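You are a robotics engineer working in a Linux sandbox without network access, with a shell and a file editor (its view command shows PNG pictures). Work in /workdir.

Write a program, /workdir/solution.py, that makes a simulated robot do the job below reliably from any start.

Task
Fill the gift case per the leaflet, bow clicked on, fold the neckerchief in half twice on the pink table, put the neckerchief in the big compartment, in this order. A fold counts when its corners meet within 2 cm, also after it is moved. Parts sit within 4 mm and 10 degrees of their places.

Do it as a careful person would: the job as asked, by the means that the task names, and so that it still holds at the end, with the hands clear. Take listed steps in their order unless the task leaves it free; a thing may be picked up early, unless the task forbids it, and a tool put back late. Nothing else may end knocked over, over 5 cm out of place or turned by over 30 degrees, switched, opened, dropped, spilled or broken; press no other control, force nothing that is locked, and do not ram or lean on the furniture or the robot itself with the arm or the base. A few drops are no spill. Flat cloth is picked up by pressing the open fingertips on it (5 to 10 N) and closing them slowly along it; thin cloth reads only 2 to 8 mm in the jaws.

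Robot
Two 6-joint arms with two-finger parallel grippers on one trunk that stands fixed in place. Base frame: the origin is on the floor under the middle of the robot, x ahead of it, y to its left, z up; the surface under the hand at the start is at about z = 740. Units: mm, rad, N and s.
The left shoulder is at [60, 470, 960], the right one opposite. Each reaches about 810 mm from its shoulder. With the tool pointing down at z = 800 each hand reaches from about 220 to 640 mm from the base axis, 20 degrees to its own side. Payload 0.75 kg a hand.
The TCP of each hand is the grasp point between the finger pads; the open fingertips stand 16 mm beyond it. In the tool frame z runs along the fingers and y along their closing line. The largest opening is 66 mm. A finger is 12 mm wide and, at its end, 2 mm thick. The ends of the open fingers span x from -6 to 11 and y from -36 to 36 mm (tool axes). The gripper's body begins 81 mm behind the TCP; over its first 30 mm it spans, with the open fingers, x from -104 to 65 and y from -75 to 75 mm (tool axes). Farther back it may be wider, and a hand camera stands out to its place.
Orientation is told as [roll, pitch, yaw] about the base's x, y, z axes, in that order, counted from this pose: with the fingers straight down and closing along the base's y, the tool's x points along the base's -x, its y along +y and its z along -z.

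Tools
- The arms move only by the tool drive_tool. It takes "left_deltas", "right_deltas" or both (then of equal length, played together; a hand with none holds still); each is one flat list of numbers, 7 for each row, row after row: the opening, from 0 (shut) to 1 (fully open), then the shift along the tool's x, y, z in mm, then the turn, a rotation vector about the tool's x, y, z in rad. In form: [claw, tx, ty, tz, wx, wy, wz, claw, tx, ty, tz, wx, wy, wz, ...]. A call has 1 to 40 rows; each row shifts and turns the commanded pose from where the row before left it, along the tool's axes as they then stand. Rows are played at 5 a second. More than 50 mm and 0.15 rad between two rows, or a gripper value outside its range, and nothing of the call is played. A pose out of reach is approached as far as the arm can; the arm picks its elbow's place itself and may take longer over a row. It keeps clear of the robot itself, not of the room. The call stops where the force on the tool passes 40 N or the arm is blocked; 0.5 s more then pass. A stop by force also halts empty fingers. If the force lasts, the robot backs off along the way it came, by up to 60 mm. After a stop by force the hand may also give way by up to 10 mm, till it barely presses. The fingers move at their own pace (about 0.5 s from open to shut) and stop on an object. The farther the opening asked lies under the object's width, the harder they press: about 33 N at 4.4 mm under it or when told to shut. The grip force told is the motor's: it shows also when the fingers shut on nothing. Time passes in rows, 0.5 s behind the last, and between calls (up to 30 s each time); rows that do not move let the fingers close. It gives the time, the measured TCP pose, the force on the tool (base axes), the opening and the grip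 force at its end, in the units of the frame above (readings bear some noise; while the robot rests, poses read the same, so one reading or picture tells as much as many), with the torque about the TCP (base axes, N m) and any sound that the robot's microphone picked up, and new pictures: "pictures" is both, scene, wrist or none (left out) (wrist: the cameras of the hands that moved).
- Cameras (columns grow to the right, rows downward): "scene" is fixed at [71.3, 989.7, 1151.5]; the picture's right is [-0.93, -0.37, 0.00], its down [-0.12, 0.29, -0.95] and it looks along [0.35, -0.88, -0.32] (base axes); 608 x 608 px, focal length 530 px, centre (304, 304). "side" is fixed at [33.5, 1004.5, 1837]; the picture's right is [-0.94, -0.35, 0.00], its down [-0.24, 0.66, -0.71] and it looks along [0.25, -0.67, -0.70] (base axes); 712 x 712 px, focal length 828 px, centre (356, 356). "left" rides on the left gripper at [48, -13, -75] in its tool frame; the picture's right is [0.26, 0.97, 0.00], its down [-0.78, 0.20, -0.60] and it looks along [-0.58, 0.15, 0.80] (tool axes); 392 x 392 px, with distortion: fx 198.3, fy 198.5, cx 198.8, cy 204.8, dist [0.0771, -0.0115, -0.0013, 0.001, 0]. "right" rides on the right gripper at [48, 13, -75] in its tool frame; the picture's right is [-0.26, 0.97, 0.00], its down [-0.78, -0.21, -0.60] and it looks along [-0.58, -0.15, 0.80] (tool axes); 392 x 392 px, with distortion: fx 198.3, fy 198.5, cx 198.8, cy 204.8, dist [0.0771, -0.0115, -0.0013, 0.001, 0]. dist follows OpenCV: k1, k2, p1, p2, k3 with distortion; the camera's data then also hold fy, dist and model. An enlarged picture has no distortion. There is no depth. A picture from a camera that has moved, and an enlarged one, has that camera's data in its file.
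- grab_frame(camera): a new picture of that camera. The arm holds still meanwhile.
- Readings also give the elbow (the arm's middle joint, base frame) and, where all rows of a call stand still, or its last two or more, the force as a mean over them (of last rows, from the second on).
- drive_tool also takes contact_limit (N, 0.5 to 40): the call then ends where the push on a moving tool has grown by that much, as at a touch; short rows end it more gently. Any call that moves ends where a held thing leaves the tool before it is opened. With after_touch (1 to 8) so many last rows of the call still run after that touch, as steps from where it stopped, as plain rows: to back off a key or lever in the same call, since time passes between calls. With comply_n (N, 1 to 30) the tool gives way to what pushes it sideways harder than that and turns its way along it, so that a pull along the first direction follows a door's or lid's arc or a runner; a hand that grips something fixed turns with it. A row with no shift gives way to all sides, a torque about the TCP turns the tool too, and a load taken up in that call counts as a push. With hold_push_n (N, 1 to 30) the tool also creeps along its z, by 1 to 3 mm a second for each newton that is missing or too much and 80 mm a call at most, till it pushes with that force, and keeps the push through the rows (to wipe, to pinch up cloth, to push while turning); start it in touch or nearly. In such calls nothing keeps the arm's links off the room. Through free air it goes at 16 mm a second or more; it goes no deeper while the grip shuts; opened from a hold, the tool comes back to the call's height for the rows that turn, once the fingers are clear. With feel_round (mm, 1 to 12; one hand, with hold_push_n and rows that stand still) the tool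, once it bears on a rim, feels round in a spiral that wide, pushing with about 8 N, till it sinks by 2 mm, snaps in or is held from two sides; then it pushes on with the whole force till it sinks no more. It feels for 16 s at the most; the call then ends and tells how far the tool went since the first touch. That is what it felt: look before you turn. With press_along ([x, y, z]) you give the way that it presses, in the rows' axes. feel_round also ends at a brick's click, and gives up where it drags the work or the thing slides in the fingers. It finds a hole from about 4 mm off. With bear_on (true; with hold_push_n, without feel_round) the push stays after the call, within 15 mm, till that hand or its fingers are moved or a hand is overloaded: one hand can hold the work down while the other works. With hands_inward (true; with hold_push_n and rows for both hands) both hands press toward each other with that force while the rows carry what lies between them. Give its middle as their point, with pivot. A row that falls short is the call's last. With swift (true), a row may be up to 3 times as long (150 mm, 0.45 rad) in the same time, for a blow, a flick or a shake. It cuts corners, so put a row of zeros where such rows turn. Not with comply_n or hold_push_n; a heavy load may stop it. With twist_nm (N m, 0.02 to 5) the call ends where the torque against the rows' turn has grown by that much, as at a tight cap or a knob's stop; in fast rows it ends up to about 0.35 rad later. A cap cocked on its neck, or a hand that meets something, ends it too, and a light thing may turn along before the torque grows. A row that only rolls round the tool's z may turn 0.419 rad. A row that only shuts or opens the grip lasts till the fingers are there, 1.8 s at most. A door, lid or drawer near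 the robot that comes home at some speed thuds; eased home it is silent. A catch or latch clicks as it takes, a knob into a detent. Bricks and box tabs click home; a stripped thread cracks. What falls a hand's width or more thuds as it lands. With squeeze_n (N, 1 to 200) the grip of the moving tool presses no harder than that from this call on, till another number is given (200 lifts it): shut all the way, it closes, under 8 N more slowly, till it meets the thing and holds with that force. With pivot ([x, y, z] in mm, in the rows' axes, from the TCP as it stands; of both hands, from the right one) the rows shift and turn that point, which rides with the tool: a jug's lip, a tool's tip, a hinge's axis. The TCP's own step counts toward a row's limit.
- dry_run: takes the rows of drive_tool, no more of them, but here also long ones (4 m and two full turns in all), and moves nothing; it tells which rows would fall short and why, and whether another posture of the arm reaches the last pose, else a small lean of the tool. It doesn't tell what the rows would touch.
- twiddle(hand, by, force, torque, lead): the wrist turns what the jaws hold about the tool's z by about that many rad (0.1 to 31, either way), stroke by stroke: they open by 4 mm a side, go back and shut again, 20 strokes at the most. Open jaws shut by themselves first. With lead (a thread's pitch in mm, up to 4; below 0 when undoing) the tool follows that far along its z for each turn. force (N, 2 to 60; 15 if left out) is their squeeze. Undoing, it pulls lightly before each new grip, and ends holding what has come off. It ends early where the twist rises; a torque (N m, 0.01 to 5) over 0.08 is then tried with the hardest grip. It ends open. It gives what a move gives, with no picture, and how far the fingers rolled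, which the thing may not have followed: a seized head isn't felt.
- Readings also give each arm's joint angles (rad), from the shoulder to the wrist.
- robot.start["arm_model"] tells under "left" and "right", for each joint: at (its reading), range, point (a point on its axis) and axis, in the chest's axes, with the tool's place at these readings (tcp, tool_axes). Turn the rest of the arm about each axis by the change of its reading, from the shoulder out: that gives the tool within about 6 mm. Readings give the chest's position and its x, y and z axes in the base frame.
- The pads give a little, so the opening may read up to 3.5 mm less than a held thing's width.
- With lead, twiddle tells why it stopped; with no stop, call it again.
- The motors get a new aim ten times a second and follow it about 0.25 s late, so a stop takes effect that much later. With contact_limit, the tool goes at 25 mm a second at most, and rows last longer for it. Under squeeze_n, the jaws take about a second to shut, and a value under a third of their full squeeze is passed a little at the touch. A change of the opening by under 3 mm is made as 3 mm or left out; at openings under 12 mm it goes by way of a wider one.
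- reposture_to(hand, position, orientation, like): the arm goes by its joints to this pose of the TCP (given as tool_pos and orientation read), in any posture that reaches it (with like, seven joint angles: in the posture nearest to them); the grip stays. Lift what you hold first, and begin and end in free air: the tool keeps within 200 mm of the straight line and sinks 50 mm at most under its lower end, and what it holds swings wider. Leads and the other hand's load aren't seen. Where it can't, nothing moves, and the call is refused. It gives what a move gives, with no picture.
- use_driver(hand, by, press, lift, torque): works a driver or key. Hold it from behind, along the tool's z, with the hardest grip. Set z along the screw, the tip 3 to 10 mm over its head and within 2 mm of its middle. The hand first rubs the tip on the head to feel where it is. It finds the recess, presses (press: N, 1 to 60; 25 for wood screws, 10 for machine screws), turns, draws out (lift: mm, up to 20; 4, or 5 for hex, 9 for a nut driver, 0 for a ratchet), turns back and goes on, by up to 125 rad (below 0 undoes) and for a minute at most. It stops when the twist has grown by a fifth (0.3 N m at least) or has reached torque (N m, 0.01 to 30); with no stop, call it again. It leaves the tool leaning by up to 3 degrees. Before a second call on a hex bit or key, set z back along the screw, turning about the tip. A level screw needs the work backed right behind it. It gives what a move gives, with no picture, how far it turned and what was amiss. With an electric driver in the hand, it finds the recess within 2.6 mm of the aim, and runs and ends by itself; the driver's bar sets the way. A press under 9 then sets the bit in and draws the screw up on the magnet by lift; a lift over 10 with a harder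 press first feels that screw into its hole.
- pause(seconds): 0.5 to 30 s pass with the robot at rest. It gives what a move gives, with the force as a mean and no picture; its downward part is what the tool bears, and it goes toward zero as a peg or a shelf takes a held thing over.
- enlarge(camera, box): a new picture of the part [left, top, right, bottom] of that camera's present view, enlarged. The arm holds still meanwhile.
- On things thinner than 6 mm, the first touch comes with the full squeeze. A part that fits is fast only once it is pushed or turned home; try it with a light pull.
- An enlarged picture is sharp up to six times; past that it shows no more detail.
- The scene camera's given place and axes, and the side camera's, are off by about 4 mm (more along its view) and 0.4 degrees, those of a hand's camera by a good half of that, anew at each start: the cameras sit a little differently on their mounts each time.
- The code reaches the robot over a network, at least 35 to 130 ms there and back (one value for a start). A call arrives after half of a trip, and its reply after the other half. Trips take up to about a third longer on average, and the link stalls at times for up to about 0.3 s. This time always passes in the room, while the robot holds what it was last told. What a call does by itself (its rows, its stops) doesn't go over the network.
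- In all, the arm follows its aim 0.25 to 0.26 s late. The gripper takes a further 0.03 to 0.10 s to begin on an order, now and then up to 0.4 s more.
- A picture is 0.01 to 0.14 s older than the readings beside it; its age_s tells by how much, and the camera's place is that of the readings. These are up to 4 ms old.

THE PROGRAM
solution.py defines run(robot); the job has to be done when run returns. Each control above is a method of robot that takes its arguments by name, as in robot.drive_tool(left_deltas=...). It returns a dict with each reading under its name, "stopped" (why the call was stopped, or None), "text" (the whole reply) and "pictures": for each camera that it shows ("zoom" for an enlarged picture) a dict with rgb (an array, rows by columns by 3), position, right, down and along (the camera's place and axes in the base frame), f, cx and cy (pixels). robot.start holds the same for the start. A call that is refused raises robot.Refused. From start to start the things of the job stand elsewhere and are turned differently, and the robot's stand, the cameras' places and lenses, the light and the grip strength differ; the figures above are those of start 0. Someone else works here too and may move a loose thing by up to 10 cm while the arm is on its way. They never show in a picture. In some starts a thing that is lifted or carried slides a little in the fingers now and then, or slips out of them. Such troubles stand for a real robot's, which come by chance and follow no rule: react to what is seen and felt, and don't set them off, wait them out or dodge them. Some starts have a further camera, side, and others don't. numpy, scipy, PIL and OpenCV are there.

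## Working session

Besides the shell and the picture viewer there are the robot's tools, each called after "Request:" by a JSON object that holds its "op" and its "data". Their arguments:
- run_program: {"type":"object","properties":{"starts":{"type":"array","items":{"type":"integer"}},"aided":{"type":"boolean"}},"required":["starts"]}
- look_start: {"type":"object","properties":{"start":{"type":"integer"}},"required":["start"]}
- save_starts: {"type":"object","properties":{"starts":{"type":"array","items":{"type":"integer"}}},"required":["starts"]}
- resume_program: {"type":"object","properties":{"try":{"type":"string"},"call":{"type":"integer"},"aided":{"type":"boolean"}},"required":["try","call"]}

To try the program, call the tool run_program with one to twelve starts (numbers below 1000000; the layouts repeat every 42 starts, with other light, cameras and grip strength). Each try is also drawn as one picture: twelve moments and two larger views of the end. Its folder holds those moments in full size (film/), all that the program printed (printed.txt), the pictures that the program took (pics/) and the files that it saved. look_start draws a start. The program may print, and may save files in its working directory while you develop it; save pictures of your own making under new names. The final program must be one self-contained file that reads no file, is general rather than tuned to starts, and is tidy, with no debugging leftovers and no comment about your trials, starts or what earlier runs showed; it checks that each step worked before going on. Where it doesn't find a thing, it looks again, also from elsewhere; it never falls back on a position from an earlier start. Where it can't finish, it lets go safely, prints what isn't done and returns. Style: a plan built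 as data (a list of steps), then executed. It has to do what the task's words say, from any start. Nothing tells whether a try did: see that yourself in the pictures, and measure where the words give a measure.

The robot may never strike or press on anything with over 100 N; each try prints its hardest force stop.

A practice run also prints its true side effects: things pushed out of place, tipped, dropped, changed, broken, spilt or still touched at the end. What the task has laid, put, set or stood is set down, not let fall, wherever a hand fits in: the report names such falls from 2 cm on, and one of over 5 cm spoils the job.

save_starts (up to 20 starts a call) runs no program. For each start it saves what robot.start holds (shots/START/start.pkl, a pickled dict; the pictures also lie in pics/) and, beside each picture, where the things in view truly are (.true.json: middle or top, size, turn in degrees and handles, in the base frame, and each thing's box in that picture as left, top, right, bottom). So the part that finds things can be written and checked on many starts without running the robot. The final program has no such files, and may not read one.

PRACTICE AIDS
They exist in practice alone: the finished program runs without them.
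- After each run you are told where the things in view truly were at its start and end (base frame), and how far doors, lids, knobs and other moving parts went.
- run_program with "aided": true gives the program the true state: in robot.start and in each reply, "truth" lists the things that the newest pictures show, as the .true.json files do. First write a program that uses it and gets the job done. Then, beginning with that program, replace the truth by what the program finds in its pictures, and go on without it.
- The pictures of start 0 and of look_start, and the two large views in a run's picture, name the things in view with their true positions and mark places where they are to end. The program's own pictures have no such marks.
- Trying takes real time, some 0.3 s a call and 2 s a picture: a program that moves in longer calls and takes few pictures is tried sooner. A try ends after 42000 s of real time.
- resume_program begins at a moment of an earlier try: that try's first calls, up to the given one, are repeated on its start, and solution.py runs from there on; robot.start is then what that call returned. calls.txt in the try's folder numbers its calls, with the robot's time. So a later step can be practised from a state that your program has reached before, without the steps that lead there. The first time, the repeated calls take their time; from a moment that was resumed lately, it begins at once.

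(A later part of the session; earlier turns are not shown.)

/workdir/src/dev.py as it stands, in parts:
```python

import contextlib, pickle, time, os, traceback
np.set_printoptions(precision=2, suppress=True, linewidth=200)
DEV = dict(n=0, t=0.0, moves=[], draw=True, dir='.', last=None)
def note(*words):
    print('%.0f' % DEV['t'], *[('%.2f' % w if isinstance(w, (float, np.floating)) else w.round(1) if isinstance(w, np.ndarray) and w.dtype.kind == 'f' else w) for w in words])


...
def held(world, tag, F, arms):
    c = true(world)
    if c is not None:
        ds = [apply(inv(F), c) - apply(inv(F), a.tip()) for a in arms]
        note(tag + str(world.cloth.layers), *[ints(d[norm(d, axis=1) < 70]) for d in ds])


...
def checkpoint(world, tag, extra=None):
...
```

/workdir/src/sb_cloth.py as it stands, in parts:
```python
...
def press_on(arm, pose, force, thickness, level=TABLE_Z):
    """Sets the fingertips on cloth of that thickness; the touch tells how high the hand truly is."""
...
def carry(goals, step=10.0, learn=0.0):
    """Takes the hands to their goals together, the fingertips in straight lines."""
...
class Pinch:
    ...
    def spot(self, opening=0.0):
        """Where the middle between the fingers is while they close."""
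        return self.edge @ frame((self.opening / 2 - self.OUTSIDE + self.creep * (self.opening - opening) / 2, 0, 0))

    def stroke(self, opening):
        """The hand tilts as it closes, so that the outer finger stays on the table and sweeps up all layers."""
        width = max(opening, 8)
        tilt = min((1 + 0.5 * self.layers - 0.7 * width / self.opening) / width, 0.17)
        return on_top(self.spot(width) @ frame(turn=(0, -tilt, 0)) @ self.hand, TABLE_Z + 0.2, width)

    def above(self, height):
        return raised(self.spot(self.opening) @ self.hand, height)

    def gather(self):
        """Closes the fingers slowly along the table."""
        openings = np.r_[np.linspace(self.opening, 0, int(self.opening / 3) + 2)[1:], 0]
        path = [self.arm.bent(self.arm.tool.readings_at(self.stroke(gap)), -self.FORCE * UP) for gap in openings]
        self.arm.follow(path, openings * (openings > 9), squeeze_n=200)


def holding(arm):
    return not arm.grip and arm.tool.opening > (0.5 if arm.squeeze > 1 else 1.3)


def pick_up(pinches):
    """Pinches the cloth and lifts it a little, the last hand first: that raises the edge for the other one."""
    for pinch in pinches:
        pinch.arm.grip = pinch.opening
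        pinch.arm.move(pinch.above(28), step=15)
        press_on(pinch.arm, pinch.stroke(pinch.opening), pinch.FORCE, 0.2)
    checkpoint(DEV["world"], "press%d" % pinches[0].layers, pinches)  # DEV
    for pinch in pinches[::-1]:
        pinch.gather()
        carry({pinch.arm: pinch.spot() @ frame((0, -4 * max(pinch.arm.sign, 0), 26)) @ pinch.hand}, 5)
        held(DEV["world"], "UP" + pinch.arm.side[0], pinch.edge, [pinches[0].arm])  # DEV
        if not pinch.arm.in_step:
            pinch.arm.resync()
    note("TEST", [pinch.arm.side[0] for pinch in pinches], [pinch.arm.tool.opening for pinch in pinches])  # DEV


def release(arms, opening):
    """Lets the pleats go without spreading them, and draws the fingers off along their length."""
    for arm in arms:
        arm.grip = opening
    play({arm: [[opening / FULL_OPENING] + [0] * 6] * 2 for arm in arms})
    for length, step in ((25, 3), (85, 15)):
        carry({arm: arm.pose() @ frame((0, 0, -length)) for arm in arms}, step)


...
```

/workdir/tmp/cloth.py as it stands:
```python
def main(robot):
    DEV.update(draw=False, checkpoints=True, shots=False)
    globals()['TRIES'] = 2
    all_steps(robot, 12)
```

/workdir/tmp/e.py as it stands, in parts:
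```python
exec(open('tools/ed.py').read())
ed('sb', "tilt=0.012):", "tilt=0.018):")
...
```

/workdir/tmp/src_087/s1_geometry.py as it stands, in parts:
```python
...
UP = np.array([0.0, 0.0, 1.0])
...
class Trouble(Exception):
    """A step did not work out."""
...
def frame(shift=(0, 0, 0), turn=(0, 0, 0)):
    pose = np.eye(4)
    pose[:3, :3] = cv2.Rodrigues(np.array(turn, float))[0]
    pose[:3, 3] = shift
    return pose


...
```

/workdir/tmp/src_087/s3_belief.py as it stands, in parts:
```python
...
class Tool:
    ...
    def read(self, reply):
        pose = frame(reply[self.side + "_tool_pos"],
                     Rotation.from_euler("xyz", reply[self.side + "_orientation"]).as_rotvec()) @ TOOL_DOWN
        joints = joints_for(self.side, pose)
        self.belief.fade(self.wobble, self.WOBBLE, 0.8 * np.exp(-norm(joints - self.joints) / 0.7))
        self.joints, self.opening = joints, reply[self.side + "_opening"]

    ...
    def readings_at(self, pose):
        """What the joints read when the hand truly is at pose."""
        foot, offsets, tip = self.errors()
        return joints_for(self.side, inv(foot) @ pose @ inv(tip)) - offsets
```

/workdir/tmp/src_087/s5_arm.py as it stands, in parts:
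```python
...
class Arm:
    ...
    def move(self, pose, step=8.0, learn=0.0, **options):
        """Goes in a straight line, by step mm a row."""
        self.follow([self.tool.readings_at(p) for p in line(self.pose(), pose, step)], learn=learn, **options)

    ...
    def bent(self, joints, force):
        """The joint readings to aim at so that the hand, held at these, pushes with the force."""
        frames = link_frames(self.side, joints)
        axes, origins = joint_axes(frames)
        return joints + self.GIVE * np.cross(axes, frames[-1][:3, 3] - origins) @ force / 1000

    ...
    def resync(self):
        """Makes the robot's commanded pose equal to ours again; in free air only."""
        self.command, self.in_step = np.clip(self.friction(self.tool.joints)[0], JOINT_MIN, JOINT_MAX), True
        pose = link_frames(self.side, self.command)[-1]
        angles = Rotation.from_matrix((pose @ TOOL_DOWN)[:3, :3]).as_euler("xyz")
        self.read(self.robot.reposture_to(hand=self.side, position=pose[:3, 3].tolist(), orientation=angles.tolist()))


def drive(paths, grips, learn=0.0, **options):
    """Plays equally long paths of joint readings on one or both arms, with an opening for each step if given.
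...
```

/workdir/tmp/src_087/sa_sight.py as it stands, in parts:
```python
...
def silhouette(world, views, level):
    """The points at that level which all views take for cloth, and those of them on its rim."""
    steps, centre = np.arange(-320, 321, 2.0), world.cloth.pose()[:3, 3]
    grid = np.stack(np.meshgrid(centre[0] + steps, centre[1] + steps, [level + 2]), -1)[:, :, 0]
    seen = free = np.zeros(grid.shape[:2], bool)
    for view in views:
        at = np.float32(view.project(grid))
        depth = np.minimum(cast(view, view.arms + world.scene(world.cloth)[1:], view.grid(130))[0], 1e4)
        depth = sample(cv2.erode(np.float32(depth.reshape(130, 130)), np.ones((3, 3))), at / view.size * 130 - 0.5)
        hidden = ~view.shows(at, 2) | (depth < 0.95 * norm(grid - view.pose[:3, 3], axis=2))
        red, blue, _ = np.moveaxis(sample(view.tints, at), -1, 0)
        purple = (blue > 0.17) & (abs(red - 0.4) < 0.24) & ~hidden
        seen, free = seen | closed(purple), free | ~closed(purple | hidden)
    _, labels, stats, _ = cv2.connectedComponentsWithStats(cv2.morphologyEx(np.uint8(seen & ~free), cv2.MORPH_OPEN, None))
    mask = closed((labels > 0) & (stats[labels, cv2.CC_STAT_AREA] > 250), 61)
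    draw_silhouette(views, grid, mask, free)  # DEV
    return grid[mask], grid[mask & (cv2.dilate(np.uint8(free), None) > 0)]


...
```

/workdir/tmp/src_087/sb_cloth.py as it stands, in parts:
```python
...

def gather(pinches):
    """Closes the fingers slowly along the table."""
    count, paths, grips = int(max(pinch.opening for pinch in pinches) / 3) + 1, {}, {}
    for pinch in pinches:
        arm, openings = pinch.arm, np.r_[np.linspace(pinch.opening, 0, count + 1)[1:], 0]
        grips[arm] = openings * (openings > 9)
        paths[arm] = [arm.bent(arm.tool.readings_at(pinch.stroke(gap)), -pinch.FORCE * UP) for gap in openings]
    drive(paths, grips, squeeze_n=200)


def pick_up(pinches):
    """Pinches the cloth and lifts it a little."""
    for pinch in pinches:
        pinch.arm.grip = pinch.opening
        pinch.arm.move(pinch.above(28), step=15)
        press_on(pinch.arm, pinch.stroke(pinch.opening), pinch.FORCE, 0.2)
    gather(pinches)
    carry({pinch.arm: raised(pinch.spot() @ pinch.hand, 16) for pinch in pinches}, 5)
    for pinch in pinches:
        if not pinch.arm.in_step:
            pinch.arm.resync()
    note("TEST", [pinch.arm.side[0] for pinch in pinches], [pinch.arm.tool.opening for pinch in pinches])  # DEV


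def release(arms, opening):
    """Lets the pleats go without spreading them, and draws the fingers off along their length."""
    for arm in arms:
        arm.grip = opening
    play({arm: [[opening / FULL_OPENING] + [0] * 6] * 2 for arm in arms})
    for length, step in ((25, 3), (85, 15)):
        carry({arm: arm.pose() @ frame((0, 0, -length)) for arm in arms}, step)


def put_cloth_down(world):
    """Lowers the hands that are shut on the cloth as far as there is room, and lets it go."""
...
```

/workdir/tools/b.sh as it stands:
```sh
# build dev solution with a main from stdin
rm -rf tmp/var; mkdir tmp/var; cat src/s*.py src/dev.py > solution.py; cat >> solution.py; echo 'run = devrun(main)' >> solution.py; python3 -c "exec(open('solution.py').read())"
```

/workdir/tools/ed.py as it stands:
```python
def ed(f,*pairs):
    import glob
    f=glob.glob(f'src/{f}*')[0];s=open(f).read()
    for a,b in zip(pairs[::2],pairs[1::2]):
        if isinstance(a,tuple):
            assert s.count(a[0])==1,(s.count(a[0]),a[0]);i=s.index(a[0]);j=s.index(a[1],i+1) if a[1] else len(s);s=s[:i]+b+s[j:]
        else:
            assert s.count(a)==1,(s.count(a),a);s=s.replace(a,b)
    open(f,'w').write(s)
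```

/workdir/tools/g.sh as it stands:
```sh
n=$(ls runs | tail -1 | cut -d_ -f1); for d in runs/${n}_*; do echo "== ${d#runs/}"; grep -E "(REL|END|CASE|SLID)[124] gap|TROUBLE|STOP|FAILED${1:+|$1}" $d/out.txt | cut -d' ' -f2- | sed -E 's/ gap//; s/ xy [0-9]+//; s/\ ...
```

Request:
{"op": "run_program", "data": {"starts": [27,29,11,16,0,1], "aided": true}}

```text
start 27: the program ran to its end; ended at 341 s after 202 calls; force stops 0; side effects: none; picture: runs/099_start27/film.png
truly, at the start (base frame, mm): long divider middle [415.0, 202.0, 765.0], turned 0.0 degrees; short divider middle [285.0, 333.0, 765.0], turned -90.0 degrees; short divider middle [285.0, 297.0, 765.0], turned -90.0 degrees; short divider middle [285.0, 261.0, 765.0], turned -90.0 degrees; greeting card middle [285.0, 369.0, 767.0], turned 0.0 degrees; soap box middle [454.0, 328.0, 779.0], turned -74.0 degrees; rose water bottle middle [389.0, 292.0, 785.0], turned -16.0 degrees; amber oil bottle middle [651.0, 403.0, 785.0], turned -20.0 degrees; incense box middle [608.0, 265.0, 779.0], turned -156.0 degrees; red bow middle [619.0, 174.0, 752.0], turned -64.0 degrees; neckerchief middle [431.0, -319.0, 740.0], its own corners [[225.0, -195.0, 740.0], [307.0, -525.0, 740.0], [637.0, -443.0, 740.0], [555.0, -113.0, 740.0]], 100% lying open; pink table top [580.0, -70.0, 740.0], turned -90.0 degrees; big compartment top [447.0, 45.0, 746.0], turned -90.0 degrees; gift case middle [415.0, 45.0, 765.0], turned -90.0 degrees
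truly, at the end (base frame, mm): long divider middle [415.0, 202.0, 765.0], turned 0.0 degrees; short divider middle [285.0, 333.0, 765.0], turned -90.0 degrees; short divider middle [285.0, 297.0, 765.0], turned -90.0 degrees; short divider middle [285.0, 261.0, 765.0], turned -90.0 degrees; greeting card middle [285.0, 369.0, 767.0], turned 0.0 degrees; soap box middle [454.0, 328.0, 779.0], turned -74.0 degrees; rose water bottle middle [389.0, 292.0, 785.0], turned -16.0 degrees; amber oil bottle middle [651.0, 403.0, 785.0], turned -20.0 degrees; incense box middle [608.0, 265.0, 779.0], turned -156.0 degrees; red bow middle [619.0, 174.0, 752.0], turned -64.0 degrees; neckerchief middle [375.0, -141.0, 744.0], its own corners [[430.0, -214.0, 751.0], [441.0, -207.0, 740.0], [434.0, -200.0, 744.0], [431.0, -217.0, 740.0]], 23% lying open; pink table top [580.0, -70.0, 740.0], turned -90.0 degrees; big compartment top [426.0, 65.0, 746.0], turned -90.0 degrees; gift case middle [395.0, 65.0, 765.0], turned -90.0 degrees

start 29: the program ran to its end; ended at 436 s after 245 calls; force stops 0; side effects: none; picture: runs/099_start29/film.png
truly, at the start (base frame, mm): long divider middle [415.0, 202.0, 765.0], turned 0.0 degrees; short divider middle [285.0, 333.0, 765.0], turned -90.0 degrees; short divider middle [285.0, 297.0, 765.0], turned -90.0 degrees; short divider middle [285.0, 261.0, 765.0], turned -90.0 degrees; greeting card middle [285.0, 369.0, 767.0], turned 0.0 degrees; soap box middle [407.0, 363.0, 779.0], turned 115.0 degrees; rose water bottle middle [611.0, 378.0, 785.0], turned 28.0 degrees; amber oil bottle middle [523.0, 457.0, 785.0], turned -127.0 degrees; incense box middle [437.0, 453.0, 779.0], turned 72.0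 degrees; red bow middle [458.0, 249.0, 752.0], turned 161.0 degrees; neckerchief middle [398.0, -297.0, 740.0], its own corners [[257.0, -102.0, 740.0], [203.0, -438.0, 740.0], [539.0, -492.0, 740.0], [593.0, -156.0, 740.0]], 100% lying open; pink table top [580.0, -70.0, 740.0], turned -90.0 degrees; big compartment top [447.0, 45.0, 746.0], turned -90.0 degrees; gift case middle [415.0, 45.0, 765.0], turned -90.0 degrees
truly, at the end (base frame, mm): long divider middle [415.0, 202.0, 765.0], turned 0.0 degrees; short divider middle [285.0, 333.0, 765.0], turned -90.0 degrees; short divider middle [285.0, 297.0, 765.0], turned -90.0 degrees; short divider middle [285.0, 261.0, 765.0], turned -90.0 degrees; greeting card middle [285.0, 369.0, 767.0], turned 0.0 degrees; soap box middle [407.0, 363.0, 779.0], turned 115.0 degrees; rose water bottle middle [611.0, 378.0, 785.0], turned 28.0 degrees; amber oil bottle middle [523.0, 457.0, 785.0], turned -127.0 degrees; incense box middle [437.0, 453.0, 779.0], turned 72.0 degrees; red bow middle [458.0, 249.0, 752.0], turned 161.0 degrees; neckerchief middle [419.0, 68.0, 749.0], its own corners [[353.0, 1.0, 746.0], [349.0, 6.0, 750.0], [361.0, -1.0, 750.0], [356.0, 2.0, 746.0]], 20% lying open; pink table top [580.0, -70.0, 740.0], turned -90.0 degrees; big compartment top [427.0, 65.0, 746.0], turned -90.0 degrees; gift case middle [395.0, 65.0, 765.0], turned -90.0 degrees

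start 11: the program ran to its end; ended at 443 s after 261 calls; force stops 0; side effects: none; picture: runs/099_start11/film.png
truly, at the start (base frame, mm): long divider middle [415.0, 202.0, 765.0], turned 0.0 degrees; short divider middle [285.0, 333.0, 765.0], turned -90.0 degrees; short divider middle [285.0, 297.0, 765.0], turned -90.0 degrees; short divider middle [285.0, 261.0, 765.0], turned -90.0 degrees; greeting card middle [285.0, 369.0, 767.0], turned 0.0 degrees; soap box middle [551.0, 257.0, 779.0], turned 176.0 degrees; rose water bottle middle [300.0, 423.0, 785.0], turned -16.0 degrees; amber oil bottle middle [443.0, 290.0, 785.0], turned -166.0 degrees; incense box middle [514.0, 453.0, 779.0], turned 153.0 degrees; red bow middle [519.0, 362.0, 752.0], turned -11.0 degrees; neckerchief middle [414.0, -343.0, 740.0], its own corners [[303.0, -130.0, 740.0], [201.0, -454.0, 740.0], [525.0, -556.0, 740.0], [627.0, -232.0, 740.0]], 100% lying open; pink table top [580.0, -70.0, 740.0], turned -90.0 degrees; big compartment top [447.0, 45.0, 746.0], turned -90.0 degrees; gift case middle [415.0, 45.0, 765.0], turned -90.0 degrees; gift case leaflet middle [750.0, 93.0, 873.0], turned -73.0 degrees
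truly, at the end (base frame, mm): long divider middle [415.0, 202.0, 765.0], turned 0.0 degrees; short divider middle [285.0, 333.0, 765.0], turned -90.0 degrees; short divider middle [285.0, 297.0, 765.0], turned -90.0 degrees; short divider middle [285.0, 261.0, 765.0], turned -90.0 degrees; greeting card middle [285.0, 369.0, 767.0], turned 0.0 degrees; soap box middle [551.0, 257.0, 779.0], turned 176.0 degrees; rose water bottle middle [300.0, 423.0, 785.0], turned -16.0 degrees; amber oil bottle middle [443.0, 290.0, 785.0], turned -166.0 degrees; incense box middle [514.0, 453.0, 779.0], turned 153.0 degrees; red bow middle [519.0, 362.0, 752.0], turned -11.0 degrees; neckerchief middle [416.0, 66.0, 750.0], its own corners [[400.0, 3.0, 748.0], [396.0, -8.0, 747.0], [375.0, -20.0, 748.0], [379.0, -9.0, 747.0]], 17% lying open; pink table top [580.0, -70.0, 740.0], turned -90.0 degrees; big compartment top [426.0, 67.0, 746.0], turned -90.0 degrees; gift case middle [395.0, 67.0, 765.0], turned -90.0 degrees; gift case leaflet middle [750.0, 93.0, 873.0], turned -73.0 degrees

start 16: the program ran to its end; ended at 225 s after 139 calls; force stops 0; side effects: none; picture: runs/099_start16/film.png
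truly, at the start (base frame, mm): long divider middle [415.0, 202.0, 765.0], turned 0.0 degrees; short divider middle [285.0, 333.0, 765.0], turned -90.0 degrees; short divider middle [285.0, 297.0, 765.0], turned -90.0 degrees; short divider middle [285.0, 261.0, 765.0], turned -90.0 degrees; greeting card middle [285.0, 369.0, 767.0], turned 0.0 degrees; soap box middle [508.0, 410.0, 779.0], turned 126.0 degrees; rose water bottle middle [402.0, 344.0, 785.0], turned 85.0 degrees; amber oil bottle middle [355.0, 276.0, 785.0], turned -100.0 degrees; incense box middle [328.0, 470.0, 779.0], turned -150.0 degrees; red bow middle [488.0, 261.0, 752.0], turned -70.0 degrees; neckerchief middle [410.0, -336.0, 740.0], its own corners [[236.0, -170.0, 740.0], [244.0, -510.0, 740.0], [584.0, -502.0, 740.0], [576.0, -162.0, 740.0]], 100% lying open; pink table top [580.0, -70.0, 740.0], turned -90.0 degrees; big compartment top [447.0, 45.0, 746.0], turned -90.0 degrees; gift case middle [415.0, 45.0, 765.0], turned -90.0 degrees
truly, at the end (base frame, mm): long divider middle [415.0, 202.0, 765.0], turned 0.0 degrees; short divider middle [285.0, 333.0, 765.0], turned -90.0 degrees; short divider middle [285.0, 297.0, 765.0], turned -90.0 degrees; short divider middle [285.0, 261.0, 765.0], turned -90.0 degrees; greeting card middle [285.0, 369.0, 767.0], turned 0.0 degrees; soap box middle [508.0, 410.0, 779.0], turned 126.0 degrees; rose water bottle middle [402.0, 344.0, 785.0], turned 85.0 degrees; amber oil bottle middle [355.0, 276.0, 785.0], turned -100.0 degrees; incense box middle [328.0, 470.0, 779.0], turned -150.0 degrees; red bow middle [488.0, 261.0, 752.0], turned -70.0 degrees; neckerchief middle [543.0, -269.0, 744.0], its own corners [[587.0, -143.0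, 745.0], [546.0, -393.0, 757.0], [682.0, -409.0, 740.0], [617.0, -75.0, 740.0]], 59% lying open; pink table top [580.0, -70.0, 740.0], turned -90.0 degrees; big compartment top [427.0, 67.0, 746.0], turned -90.0 degrees; gift case middle [395.0, 67.0, 765.0], turned -90.0 degrees

start 0: the program ran to its end; ended at 516 s after 280 calls; force stops 0; side effects: none; picture: runs/099_start0/film.png
truly, at the start (base frame, mm): long divider middle [478.0, 289.0, 759.0], turned 167.0 degrees; short divider middle [285.0, 333.0, 765.0], turned -90.0 degrees; short divider middle [285.0, 297.0, 765.0], turned -90.0 degrees; short divider middle [285.0, 261.0, 765.0], turned -90.0 degrees; greeting card middle [285.0, 369.0, 767.0], turned 0.0 degrees; soap box middle [436.0, 408.0, 779.0], turned 125.0 degrees; rose water bottle middle [622.0, 142.0, 785.0], turned 11.0 degrees; amber oil bottle middle [340.0, 460.0, 785.0], turned 117.0 degrees; incense box middle [641.0, 432.0, 779.0], turned -112.0 degrees; red bow middle [688.0, 268.0, 752.0], turned 171.0 degrees; neckerchief middle [443.0, -317.0, 740.0], its own corners [[266.0, -155.0, 740.0], [281.0, -494.0, 740.0], [620.0, -479.0, 740.0], [605.0, -140.0, 740.0]], 100% lying open; pink table top [580.0, -70.0, 740.0], turned -90.0 degrees; big compartment top [447.0, 45.0, 746.0], turned -90.0 degrees; gift case middle [415.0, 45.0, 765.0], turned -90.0 degrees
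truly, at the end (base frame, mm): long divider middle [478.0, 289.0, 759.0], turned 167.0 degrees; short divider middle [285.0, 333.0, 765.0], turned -90.0 degrees; short divider middle [285.0, 297.0, 765.0], turned -90.0 degrees; short divider middle [285.0, 261.0, 765.0], turned -90.0 degrees; greeting card middle [285.0, 369.0, 767.0], turned 0.0 degrees; soap box middle [436.0, 408.0, 779.0], turned 125.0 degrees; rose water bottle middle [622.0, 142.0, 785.0], turned 11.0 degrees; amber oil bottle middle [340.0, 460.0, 785.0], turned 117.0 degrees; incense box middle [641.0, 432.0, 779.0], turned -112.0 degrees; red bow middle [688.0, 268.0, 752.0], turned 171.0 degrees; neckerchief middle [422.0, 61.0, 750.0], its own corners [[360.0, 11.0, 746.0], [364.0, -12.0, 746.0], [363.0, -19.0, 748.0], [355.0, 14.0, 746.0]], 18% lying open; pink table top [580.0, -70.0, 740.0], turned -90.0 degrees; big compartment top [428.0, 63.0, 746.0], turned -90.0 degrees; gift case middle [396.0, 63.0, 765.0], turned -90.0 degrees

start 1: the program ran to its end; ended at 478 s after 277 calls; force stops 0; side effects: none; picture: runs/099_start1/film.png
truly, at the start (base frame, mm): long divider middle [415.0, 202.0, 765.0], turned 0.0 degrees; short divider middle [285.0, 333.0, 765.0], turned -90.0 degrees; short divider middle [285.0, 297.0, 765.0], turned -90.0 degrees; short divider middle [285.0, 261.0, 765.0], turned -90.0 degrees; greeting card middle [285.0, 369.0, 767.0], turned 0.0 degrees; soap box middle [642.0, 387.0, 779.0], turned -51.0 degrees; rose water bottle middle [327.0, 462.0, 785.0], turned -22.0 degrees; amber oil bottle middle [364.0, 338.0, 785.0], turned 147.0 degrees; incense box middle [543.0, 365.0, 779.0], turned -153.0 degrees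; red bow middle [650.0, 154.0, 752.0], turned 178.0 degrees; neckerchief middle [415.0, -256.0, 740.0], its own corners [[257.0, -75.0, 740.0], [234.0, -414.0, 740.0], [573.0, -437.0, 740.0], [596.0, -98.0, 740.0]], 100% lying open; pink table top [580.0, -70.0, 740.0], turned -90.0 degrees; big compartment top [447.0, 45.0, 746.0], turned -90.0 degrees; gift case middle [415.0, 45.0, 765.0], turned -90.0 degrees
truly, at the end (base frame, mm): long divider middle [415.0, 202.0, 765.0], turned 0.0 degrees; short divider middle [285.0, 333.0, 765.0], turned -90.0 degrees; short divider middle [285.0, 297.0, 765.0], turned -90.0 degrees; short divider middle [285.0, 261.0, 765.0], turned -90.0 degrees; greeting card middle [285.0, 369.0, 767.0], turned 0.0 degrees; soap box middle [642.0, 387.0, 779.0], turned -51.0 degrees; rose water bottle middle [327.0, 462.0, 785.0], turned -22.0 degrees; amber oil bottle middle [364.0, 338.0, 785.0], turned 147.0 degrees; incense box middle [543.0, 365.0, 779.0], turned -153.0 degrees; red bow middle [650.0, 154.0, 752.0], turned 178.0 degrees; neckerchief middle [423.0, 59.0, 752.0], its own corners [[353.0, 15.0, 746.0], [357.0, 8.0, 759.0], [360.0, 25.0, 749.0], [386.0, -7.0, 746.0]], 19% lying open; pink table top [580.0, -70.0, 740.0], turned -90.0 degrees; big compartment top [428.0, 66.0, 746.0], turned -90.0 degrees; gift case middle [396.0, 66.0, 765.0], turned -90.0 degrees
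```

```bash
cd /workdir && sh tools/g.sh 'HELD|UPl2|LAND2|press2|AT210_2'
```

```text
== 099_start0
HELD1 -2,-10,9 -2,16,-1 
REL1 11 -6,-7,7 2,9,2 0,-8 9 0.49
CHECKPOINT press2 146
UPl2 -5,-26,11 -14,-25,-1 
STOP 'stopped in row 8 (right hand): the held thing left the tool; the commanded pose is n
TROUBLE the arm was stopped
CHECKPOINT press2 187
UPl2 -14,-16,16 -14,-18,15 
HELD2 -1,-17,23 -4,-19,22 
AT210_2 0,-15,24 -3,-18,22 
LAND2 31 4,9,6 0,11,27 -2,9,30 -7,-7 30 0.20
REL2 24 4,8,6 14,6,5 17,3,16 -7,-6 25 0.20
END4 30 5,7,0 29,8,0 29,5,2 -11,-8 25 0.21
INCASE4 34 3,5,0 26,9,0 33,8,2 51,-69 30 0.18
== 099_start1
STOP 'stopped in row 4 (left hand): the held thing left the tool; the commanded pose is no
CARRY STOP 0.0 
HELD1 -2,-8,17 -21,4,-45 
HELD1 -1,12,6 
REL1 44 33,-29,3 9,4,14 -6,-5 18 0.49
CHECKPOINT press2 182
UPl2 -14,-26,10 -18,-17,4 
HELD2 -3,-17,3 -2,-14,6 
AT210_2 -3,-17,2 -2,-14,5 
LAND2 43 -13,-38,0 -29,-29,13 -26,-26,15 6,30 38 0.22
REL2 41 -13,-39,0 -24,-26,13 -23,-27,4 6,31 38 0.23
END4 40 -12,-39,0 0,-24,10 -19,-28,4 2,33 35 0.23
INCASE4 41 -22,-33,0 -15,-29,13 -32,-26,3 75,-37 44 0.19
== 099_start11
HELD1 -2,-2,15 -20,15,-20 
HELD1 -1,12,3 
REL1 45 -22,-16,17 -44,11,4 2,-2 17 0.43
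TROUBLE the neckerchief does not lie folded in half
CHECKPOINT press2 166
UPl2 3,10,15 -13,-26,6 
HELD2 -2,3,15 -5,-24,14 
AT210_2 -1,2,13 -4,-24,13 
LAND2 34 -9,22,9 -8,24,22 -8,-1,24 -5,-6 25 0.20
REL2 27 -7,23,2 3,23,1 5,-1,5 -6,-7 25 0.20
END4 28 -7,23,2 3,22,1 10,1,3 -6,-3 25 0.20
INCASE4 34 -12,21,1 -1,17,0 11,-4,1 77,-44 31 0.17
== 099_start16
HELD1 -2,-10,5 -2,16,-3 
TROUBLE the neckerchief has slipped out
TROUBLE the neckerchief is not to be seen
FAILED first fold
== 099_start27
HELD1 -3,-1,21 0,17,-1 
REL1 23 -4,-4,10 14,14,13 0,-5 13 0.49
CHECKPOINT press2 153
UPl2 -6,-27,2 -5,-9,-1 
HELD2 -3,-17,14 -2,-9,0 
AT210_2 -1,-15,13 -1,-8,-2 
LAND2 26 0,4,10 -9,9,19 -17,17,9 -7,-8 25 0.22
REL2 19 0,3,9 6,10,3 -6,17,8 -9,-7 25 0.23
END4 18 -1,3,11 9,11,0 2,17,4 -14,-4 26 0.23
TROUBLE an edge of the neckerchief is hidden
TROUBLE an edge of the neckerchief is hidden
FAILED second fold
== 099_start29
HELD1 -2,2,13 -1,15,4 
REL1 24 -2,-3,8 10,21,6 1,-5 9 0.49
CHECKPOINT press2 151
UPl2 6,-26,9 -12,-16,5 
HELD2 2,-26,8 -2,-16,7 
AT210_2 2,-26,4 -2,-16,4 
LAND2 22 1,-1,2 -15,-5,13 -15,5,15 -5,-2 22 0.23
REL2 11 2,1,5 -5,-5,8 -7,4,8 -5,-1 14 0.23
END4 11 2,0,1 -4,-5,4 0,6,5 -9,0 14 0.23
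INCASE4 14 1,-3,0 -4,-7,4 3,5,4 64,-69 32 0.20
```

```bash
cd /workdir && grep -A8 "END4" runs/099_start27/out.txt | cut -c1-150; python3 - <<'E'
exec(open('tools/ed.py').read())
ed('sb',('''
    def gather(self):''','''

def holding'''),'',
('def pick_up(pinches):','def release('),'''def gather(pinches):
    """Closes the fingers slowly along the table.  The robot may stop when the cloth slides past them: they go on."""
    for _ in range(4):
        opening = max(pinch.arm.tool.opening for pinch in pinches)
        openings, paths = np.r_[np.linspace(opening, 0, int(opening / 3) + 2)[1:], 0], {}
        for pinch in pinches:
            paths[pinch.arm] = [pinch.arm.bent(pinch.arm.tool.readings_at(pinch.stroke(gap)), -pinch.FORCE * UP)
                                for gap in openings]
        with contextlib.suppress(Slipped):
            return drive(paths, dict.fromkeys(paths, openings * (openings > 9)), squeeze_n=200)
    raise Trouble("the cloth keeps slipping")


def pick_up(pinches):
    """Pinches the cloth and lifts it a little.

    Of two layers the crease is taken first: that raises the loose edges, so that the other hand gets both.
    """
    for pinch in pinches:
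        pinch.arm.grip = pinch.opening
        pinch.arm.move(pinch.above(28), step=15)
        press_on(pinch.arm, pinch.stroke(pinch.opening), pinch.FORCE, 0.2)
    checkpoint(DEV["world"], "press%d" % pinches[0].layers, pinches)  # DEV
    for group in [[pinch] for pinch in pinches[::-1]] if pinches[0].layers == 2 else [pinches]:
        gather(group)
        carry({pinch.arm: pinch.spot() @ frame((0, -3 * pinch.arm.sign, 28)) @ pinch.hand for pinch in group}, 5)
        held(DEV["world"], "UP" + group[0].arm.side[0], pinches[0].edge, [pinches[0].arm])  # DEV
    for pinch in pinches:
        if not pinch.arm.in_step:
            pinch.arm.resync()
    note("TEST", [pinch.arm.side[0] for pinch in pinches], [pinch.arm.tool.opening for pinch in pinches])  # DEV


''')
E
head -20 src/s1_geometry.py; ls runs/099_start27/pics | tail -12 | tr '\n' ' '; ls runs/099_start27/s*.jpg | tail -3
```

```text
331 END4 gap 18 xy 17 [[-1,3,11],[9,11,0],[2,17,4]] [-14,-4] 26 0.23
second fold: an edge of the neckerchief is hidden
336 TROUBLE an edge of the neckerchief is hidden
second fold: an edge of the neckerchief is hidden
340 TROUBLE an edge of the neckerchief is hidden
340 FAILED second fold
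real 1294.4313321113586 cpu 18.937262853
"""Fill the gift case, fold the neckerchief twice and lay it in the big compartment.

All things are known by shape and colour only.  Their places, and the errors of the arms and
cameras, are estimated together from outlines in the pictures.  Units: mm, rad, N.
"""
import copy
import functools
import itertools

import cv2
import numpy as np
from numpy.linalg import inv, norm
from scipy.spatial import ConvexHull
from scipy.spatial.transform import Rotation

# ---------------------------------------------------------------------------------------------
# Geometry and kinematics
# ---------------------------------------------------------------------------------------------

TABLE_Z = 740.0
218_side.json 218_side.png 228_side.json 228_side.png 231_right.json 231_right.png 233_right.json 233_right.png 235_right.json 235_right.png 237_right.json 237_right.png runs/099_start27/s15.jpg
runs/099_start27/s16.jpg
runs/099_start27/s17.jpg
```

View /workdir/runs/099_start27/s17.jpg

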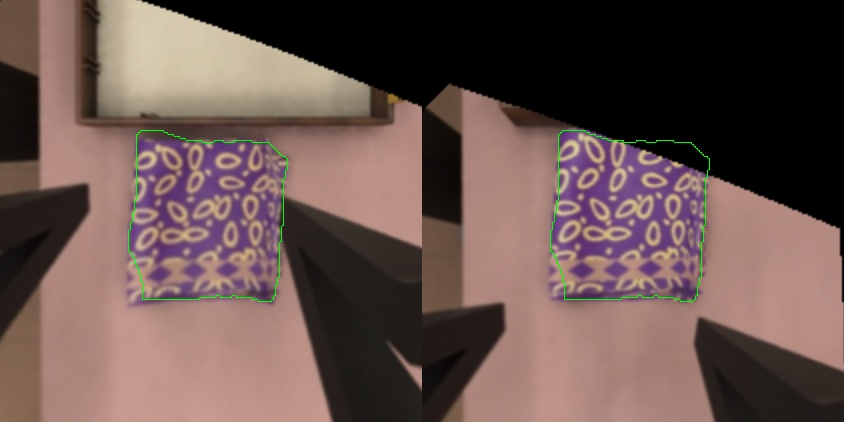

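```bash
cd /workdir && python3 - <<'E'
exec(open('tools/ed.py').read())
ed('s1','import copy','import contextlib\nimport copy')
ed('sa','grid[mask & (cv2.dilate(np.uint8(free), None) > 0)]','grid[mask > cv2.erode(np.uint8(mask), None)]')
E
cat tmp/cloth.py | sh tools/b.sh
```

```text
(no output)
```

Request:
{"op": "run_program", "data": {"starts": [27,29,11,16,0,1], "aided": true}}

```text
start 27: the program ran to its end; ended at 436 s after 239 calls; force stops 0; side effects: none; picture: runs/100_start27/film.png
truly, at the start (base frame, mm): long divider middle [415.0, 202.0, 765.0], turned 0.0 degrees; short divider middle [285.0, 333.0, 765.0], turned -90.0 degrees; short divider middle [285.0, 297.0, 765.0], turned -90.0 degrees; short divider middle [285.0, 261.0, 765.0], turned -90.0 degrees; greeting card middle [285.0, 369.0, 767.0], turned 0.0 degrees; soap box middle [454.0, 328.0, 779.0], turned -74.0 degrees; rose water bottle middle [389.0, 292.0, 785.0], turned -16.0 degrees; amber oil bottle middle [651.0, 403.0, 785.0], turned -20.0 degrees; incense box middle [608.0, 265.0, 779.0], turned -156.0 degrees; red bow middle [619.0, 174.0, 752.0], turned -64.0 degrees; neckerchief middle [431.0, -319.0, 740.0], its own corners [[225.0, -195.0, 740.0], [307.0, -525.0, 740.0], [637.0, -443.0, 740.0], [555.0, -113.0, 740.0]], 100% lying open; pink table top [580.0, -70.0, 740.0], turned -90.0 degrees; big compartment top [447.0, 45.0, 746.0], turned -90.0 degrees; gift case middle [415.0, 45.0, 765.0], turned -90.0 degrees
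truly, at the end (base frame, mm): long divider middle [415.0, 202.0, 765.0], turned 0.0 degrees; short divider middle [285.0, 333.0, 765.0], turned -90.0 degrees; short divider middle [285.0, 297.0, 765.0], turned -90.0 degrees; short divider middle [285.0, 261.0, 765.0], turned -90.0 degrees; greeting card middle [285.0, 369.0, 767.0], turned 0.0 degrees; soap box middle [454.0, 328.0, 779.0], turned -74.0 degrees; rose water bottle middle [389.0, 292.0, 785.0], turned -16.0 degrees; amber oil bottle middle [651.0, 403.0, 785.0], turned -20.0 degrees; incense box middle [608.0, 265.0, 779.0], turned -156.0 degrees; red bow middle [619.0, 174.0, 752.0], turned -64.0 degrees; neckerchief middle [421.0, 59.0, 749.0], its own corners [[362.0, -16.0, 749.0], [361.0, -20.0, 751.0], [362.0, -14.0, 753.0], [371.0, -16.0, 746.0]], 21% lying open; pink table top [580.0, -70.0, 740.0], turned -90.0 degrees; big compartment top [427.0, 65.0, 746.0], turned -90.0 degrees; gift case middle [395.0, 65.0, 765.0], turned -90.0 degrees

start 29: the program ran to its end; ended at 450 s after 250 calls; force stops 0; side effects: none; picture: runs/100_start29/film.png
truly, at the start (base frame, mm): long divider middle [415.0, 202.0, 765.0], turned 0.0 degrees; short divider middle [285.0, 333.0, 765.0], turned -90.0 degrees; short divider middle [285.0, 297.0, 765.0], turned -90.0 degrees; short divider middle [285.0, 261.0, 765.0], turned -90.0 degrees; greeting card middle [285.0, 369.0, 767.0], turned 0.0 degrees; soap box middle [407.0, 363.0, 779.0], turned 115.0 degrees; rose water bottle middle [611.0, 378.0, 785.0], turned 28.0 degrees; amber oil bottle middle [523.0, 457.0, 785.0], turned -127.0 degrees; incense box middle [437.0, 453.0, 779.0], turned 72.0 degrees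; red bow middle [458.0, 249.0, 752.0], turned 161.0 degrees; neckerchief middle [398.0, -297.0, 740.0], its own corners [[257.0, -102.0, 740.0], [203.0, -438.0, 740.0], [539.0, -492.0, 740.0], [593.0, -156.0, 740.0]], 100% lying open; pink table top [580.0, -70.0, 740.0], turned -90.0 degrees; big compartment top [447.0, 45.0, 746.0], turned -90.0 degrees; gift case middle [415.0, 45.0, 765.0], turned -90.0 degrees
truly, at the end (base frame, mm): long divider middle [415.0, 202.0, 765.0], turned 0.0 degrees; short divider middle [285.0, 333.0, 765.0], turned -90.0 degrees; short divider middle [285.0, 297.0, 765.0], turned -90.0 degrees; short divider middle [285.0, 261.0, 765.0], turned -90.0 degrees; greeting card middle [285.0, 369.0, 767.0], turned 0.0 degrees; soap box middle [407.0, 363.0, 779.0], turned 115.0 degrees; rose water bottle middle [611.0, 378.0, 785.0], turned 28.0 degrees; amber oil bottle middle [523.0, 457.0, 785.0], turned -127.0 degrees; incense box middle [437.0, 453.0, 779.0], turned 72.0 degrees; red bow middle [458.0, 249.0, 752.0], turned 161.0 degrees; neckerchief middle [423.0, 69.0, 749.0], its own corners [[369.0, 0.0, 746.0], [373.0, -3.0, 749.0], [364.0, 0.0, 751.0], [364.0, 1.0, 746.0]], 20% lying open; pink table top [580.0, -70.0, 740.0], turned -90.0 degrees; big compartment top [427.0, 66.0, 746.0], turned -90.0 degrees; gift case middle [395.0, 66.0, 765.0], turned -90.0 degrees

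start 11: the program ran to its end; ended at 436 s after 253 calls; force stops 0; side effects: none; picture: runs/100_start11/film.png
truly, at the start (base frame, mm): long divider middle [415.0, 202.0, 765.0], turned 0.0 degrees; short divider middle [285.0, 333.0, 765.0], turned -90.0 degrees; short divider middle [285.0, 297.0, 765.0], turned -90.0 degrees; short divider middle [285.0, 261.0, 765.0], turned -90.0 degrees; greeting card middle [285.0, 369.0, 767.0], turned 0.0 degrees; soap box middle [551.0, 257.0, 779.0], turned 176.0 degrees; rose water bottle middle [300.0, 423.0, 785.0], turned -16.0 degrees; amber oil bottle middle [443.0, 290.0, 785.0], turned -166.0 degrees; incense box middle [514.0, 453.0, 779.0], turned 153.0 degrees; red bow middle [519.0, 362.0, 752.0], turned -11.0 degrees; neckerchief middle [414.0, -343.0, 740.0], its own corners [[303.0, -130.0, 740.0], [201.0, -454.0, 740.0], [525.0, -556.0, 740.0], [627.0, -232.0, 740.0]], 100% lying open; pink table top [580.0, -70.0, 740.0], turned -90.0 degrees; big compartment top [447.0, 45.0, 746.0], turned -90.0 degrees; gift case middle [415.0, 45.0, 765.0], turned -90.0 degrees; gift case leaflet middle [750.0, 93.0, 873.0], turned -73.0 degrees
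truly, at the end (base frame, mm): long divider middle [415.0, 202.0, 765.0], turned 0.0 degrees; short divider middle [285.0, 333.0, 765.0], turned -90.0 degrees; short divider middle [285.0, 297.0, 765.0], turned -90.0 degrees; short divider middle [285.0, 261.0, 765.0], turned -90.0 degrees; greeting card middle [285.0, 369.0, 767.0], turned 0.0 degrees; soap box middle [551.0, 257.0, 779.0], turned 176.0 degrees; rose water bottle middle [300.0, 423.0, 785.0], turned -16.0 degrees; amber oil bottle middle [443.0, 290.0, 785.0], turned -166.0 degrees; incense box middle [514.0, 453.0, 779.0], turned 153.0 degrees; red bow middle [519.0, 362.0, 752.0], turned -11.0 degrees; neckerchief middle [425.0, 62.0, 749.0], its own corners [[363.0, -9.0, 746.0], [356.0, -8.0, 751.0], [359.0, -11.0, 751.0], [366.0, -10.0, 746.0]], 22% lying open; pink table top [580.0, -70.0, 740.0], turned -90.0 degrees; big compartment top [426.0, 66.0, 746.0], turned -90.0 degrees; gift case middle [394.0, 66.0, 765.0], turned -90.0 degrees; gift case leaflet middle [750.0, 93.0, 873.0], turned -73.0 degrees

start 16: the program ran to its end; ended at 416 s after 237 calls; force stops 0; side effects: none; picture: runs/100_start16/film.png
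truly, at the start (base frame, mm): long divider middle [415.0, 202.0, 765.0], turned 0.0 degrees; short divider middle [285.0, 333.0, 765.0], turned -90.0 degrees; short divider middle [285.0, 297.0, 765.0], turned -90.0 degrees; short divider middle [285.0, 261.0, 765.0], turned -90.0 degrees; greeting card middle [285.0, 369.0, 767.0], turned 0.0 degrees; soap box middle [508.0, 410.0, 779.0], turned 126.0 degrees; rose water bottle middle [402.0, 344.0, 785.0], turned 85.0 degrees; amber oil bottle middle [355.0, 276.0, 785.0], turned -100.0 degrees; incense box middle [328.0, 470.0, 779.0], turned -150.0 degrees; red bow middle [488.0, 261.0, 752.0], turned -70.0 degrees; neckerchief middle [410.0, -336.0, 740.0], its own corners [[236.0, -170.0, 740.0], [244.0, -510.0, 740.0], [584.0, -502.0, 740.0], [576.0, -162.0, 740.0]], 100% lying open; pink table top [580.0, -70.0, 740.0], turned -90.0 degrees; big compartment top [447.0, 45.0, 746.0], turned -90.0 degrees; gift case middle [415.0, 45.0, 765.0], turned -90.0 degrees
truly, at the end (base frame, mm): long divider middle [415.0, 202.0, 765.0], turned 0.0 degrees; short divider middle [285.0, 333.0, 765.0], turned -90.0 degrees; short divider middle [285.0, 297.0, 765.0], turned -90.0 degrees; short divider middle [285.0, 261.0, 765.0], turned -90.0 degrees; greeting card middle [285.0, 369.0, 767.0], turned 0.0 degrees; soap box middle [508.0, 410.0, 779.0], turned 126.0 degrees; rose water bottle middle [402.0, 344.0, 785.0], turned 85.0 degrees; amber oil bottle middle [355.0, 276.0, 785.0], turned -100.0 degrees; incense box middle [328.0, 470.0, 779.0], turned -150.0 degrees; red bow middle [488.0, 261.0, 752.0], turned -70.0 degrees; neckerchief middle [412.0, 58.0, 750.0], its own corners [[343.0, -3.0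, 749.0], [352.0, -14.0, 748.0], [354.0, -14.0, 763.0], [354.0, -9.0, 746.0]], 20% lying open; pink table top [580.0, -70.0, 740.0], turned -90.0 degrees; big compartment top [428.0, 66.0, 746.0], turned -90.0 degrees; gift case middle [396.0, 66.0, 765.0], turned -90.0 degrees

start 0: the program ran to its end; ended at 439 s after 239 calls; force stops 0; side effects: none; picture: runs/100_start0/film.png
truly, at the start (base frame, mm): long divider middle [478.0, 289.0, 759.0], turned 167.0 degrees; short divider middle [285.0, 333.0, 765.0], turned -90.0 degrees; short divider middle [285.0, 297.0, 765.0], turned -90.0 degrees; short divider middle [285.0, 261.0, 765.0], turned -90.0 degrees; greeting card middle [285.0, 369.0, 767.0], turned 0.0 degrees; soap box middle [436.0, 408.0, 779.0], turned 125.0 degrees; rose water bottle middle [622.0, 142.0, 785.0], turned 11.0 degrees; amber oil bottle middle [340.0, 460.0, 785.0], turned 117.0 degrees; incense box middle [641.0, 432.0, 779.0], turned -112.0 degrees; red bow middle [688.0, 268.0, 752.0], turned 171.0 degrees; neckerchief middle [443.0, -317.0, 740.0], its own corners [[266.0, -155.0, 740.0], [281.0, -494.0, 740.0], [620.0, -479.0, 740.0], [605.0, -140.0, 740.0]], 100% lying open; pink table top [580.0, -70.0, 740.0], turned -90.0 degrees; big compartment top [447.0, 45.0, 746.0], turned -90.0 degrees; gift case middle [415.0, 45.0, 765.0], turned -90.0 degrees
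truly, at the end (base frame, mm): long divider middle [478.0, 289.0, 759.0], turned 167.0 degrees; short divider middle [285.0, 333.0, 765.0], turned -90.0 degrees; short divider middle [285.0, 297.0, 765.0], turned -90.0 degrees; short divider middle [285.0, 261.0, 765.0], turned -90.0 degrees; greeting card middle [285.0, 369.0, 767.0], turned 0.0 degrees; soap box middle [436.0, 408.0, 779.0], turned 125.0 degrees; rose water bottle middle [622.0, 142.0, 785.0], turned 11.0 degrees; amber oil bottle middle [340.0, 460.0, 785.0], turned 117.0 degrees; incense box middle [641.0, 432.0, 779.0], turned -112.0 degrees; red bow middle [688.0, 268.0, 752.0], turned 171.0 degrees; neckerchief middle [419.0, 59.0, 749.0], its own corners [[362.0, -18.0, 746.0], [364.0, -15.0, 748.0], [361.0, -8.0, 753.0], [368.0, -17.0, 746.0]], 21% lying open; pink table top [580.0, -70.0, 740.0], turned -90.0 degrees; big compartment top [427.0, 63.0, 746.0], turned -90.0 degrees; gift case middle [396.0, 63.0, 765.0], turned -90.0 degrees

start 1: the program ran to its end; ended at 421 s after 240 calls; force stops 0; side effects: none; picture: runs/100_start1/film.png
truly, at the start (base frame, mm): long divider middle [415.0, 202.0, 765.0], turned 0.0 degrees; short divider middle [285.0, 333.0, 765.0], turned -90.0 degrees; short divider middle [285.0, 297.0, 765.0], turned -90.0 degrees; short divider middle [285.0, 261.0, 765.0], turned -90.0 degrees; greeting card middle [285.0, 369.0, 767.0], turned 0.0 degrees; soap box middle [642.0, 387.0, 779.0], turned -51.0 degrees; rose water bottle middle [327.0, 462.0, 785.0], turned -22.0 degrees; amber oil bottle middle [364.0, 338.0, 785.0], turned 147.0 degrees; incense box middle [543.0, 365.0, 779.0], turned -153.0 degrees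; red bow middle [650.0, 154.0, 752.0], turned 178.0 degrees; neckerchief middle [415.0, -256.0, 740.0], its own corners [[257.0, -75.0, 740.0], [234.0, -414.0, 740.0], [573.0, -437.0, 740.0], [596.0, -98.0, 740.0]], 100% lying open; pink table top [580.0, -70.0, 740.0], turned -90.0 degrees; big compartment top [447.0, 45.0, 746.0], turned -90.0 degrees; gift case middle [415.0, 45.0, 765.0], turned -90.0 degrees
truly, at the end (base frame, mm): long divider middle [415.0, 202.0, 765.0], turned 0.0 degrees; short divider middle [285.0, 333.0, 765.0], turned -90.0 degrees; short divider middle [285.0, 297.0, 765.0], turned -90.0 degrees; short divider middle [285.0, 261.0, 765.0], turned -90.0 degrees; greeting card middle [285.0, 369.0, 767.0], turned 0.0 degrees; soap box middle [642.0, 387.0, 779.0], turned -51.0 degrees; rose water bottle middle [327.0, 462.0, 785.0], turned -22.0 degrees; amber oil bottle middle [364.0, 338.0, 785.0], turned 147.0 degrees; incense box middle [543.0, 365.0, 779.0], turned -153.0 degrees; red bow middle [650.0, 154.0, 752.0], turned 178.0 degrees; neckerchief middle [418.0, 69.0, 750.0], its own corners [[358.0, 1.0, 746.0], [371.0, -5.0, 748.0], [362.0, -2.0, 750.0], [361.0, -1.0, 746.0]], 19% lying open; pink table top [580.0, -70.0, 740.0], turned -90.0 degrees; big compartment top [427.0, 66.0, 746.0], turned -90.0 degrees; gift case middle [396.0, 66.0, 765.0], turned -90.0 degrees
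```

```bash
cd /workdir && sh tools/g.sh 'HELD|UPl2|press2'
```

```text
== 100_start0
HELD1 -3,-15,-1 -2,15,7 
REL1 11 5,-6,7 -6,5,8 -1,-6 8 0.48
CHECKPOINT press2 145
UPl2 -1,-14,17 -7,-24,13 
HELD2 7,-19,14 -3,-22,10 
REL2 21 -1,-2,0 -5,0,2 -18,-7,6 -3,0 28 0.23
END4 15 0,-3,0 -3,0,2 -12,-6,6 -4,3 28 0.23
INCASE4 13 1,-6,0 -2,-4,2 -9,-7,7 82,-56 29 0.21
== 100_start1
HELD1 -1,-15,7 -1,10,5 
REL1 13 -8,-5,9 2,4,1 1,-5 10 0.49
CHECKPOINT press2 146
UPl2 -19,-21,3 -22,-22,-1 
HELD2 -5,-18,16 -3,-19,9 
REL2 13 -2,-1,1 0,11,5 -6,5,8 -3,-6 22 0.22
END4 14 -3,-1,1 1,12,3 -4,3,6 -7,-4 22 0.22
INCASE4 14 -2,-3,0 4,10,2 1,1,4 70,-62 38 0.19
== 100_start11
HELD1 -2,-13,7 -2,12,3 
REL1 10 -1,-5,6 1,6,8 -2,-7 9 0.50
CHECKPOINT press2 159
UPl2 -6,-30,9 -12,-27,-1 
HELD2 -4,-23,16 -6,-25,14 
REL2 15 -1,1,5 -3,-8,12 -4,-8,12 -2,-1 24 0.24
END4 11 -1,-1,0 -1,-10,5 0,-7,6 -2,5 24 0.24
INCASE4 11 -1,-3,0 -2,-10,5 1,-7,5 78,-55 27 0.22
== 100_start16
HELD1 -1,-11,5 -1,13,7 
REL1 7 3,-7,0 0,6,4 2,-4 17 0.48
CHECKPOINT press2 145
UPl2 -8,-24,10 -14,-25,8 
HELD2 -4,-23,16 -4,-22,16 
REL2 11 -6,-9,2 3,-3,2 -2,-6,5 3,2 16 0.23
END4 15 -5,-10,2 5,-2,2 4,-2,11 1,5 16 0.23
INCASE4 21 -6,-11,3 5,-2,2 5,0,17 77,-70 37 0.20
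== 100_start27
HELD1 -3,-10,7 -1,14,10 
REL1 16 7,-6,13 3,4,1 -6,-4 13 0.49
CHECKPOINT press2 146
UPl2 -11,-23,7 -13,-23,-1 
HELD2 -4,-21,17 -2,-22,5 
REL2 20 -2,-6,12 3,-10,15 -8,-9,15 -4,6 20 0.23
END4 12 0,-6,0 4,-11,1 -5,-9,3 -6,7 20 0.23
INCASE4 12 0,-9,3 4,-10,5 -2,-9,7 81,-53 26 0.21
== 100_start29
HELD1 -2,-9,9 -1,14,2 
REL1 17 -5,-3,1 -3,7,15 -1,-4 15 0.48
CHECKPOINT press2 156
UPl2 -10,-26,13 -16,-27,5 
HELD2 -2,-17,17 -3,-25,12 
REL2 15 1,6,0 1,9,3 -7,-3,6 -2,-3 21 0.23
END4 12 0,5,0 1,8,3 -6,-1,7 -6,-2 18 0.23
INCASE4 10 1,5,0 4,9,3 1,0,5 66,-60 31 0.20
```

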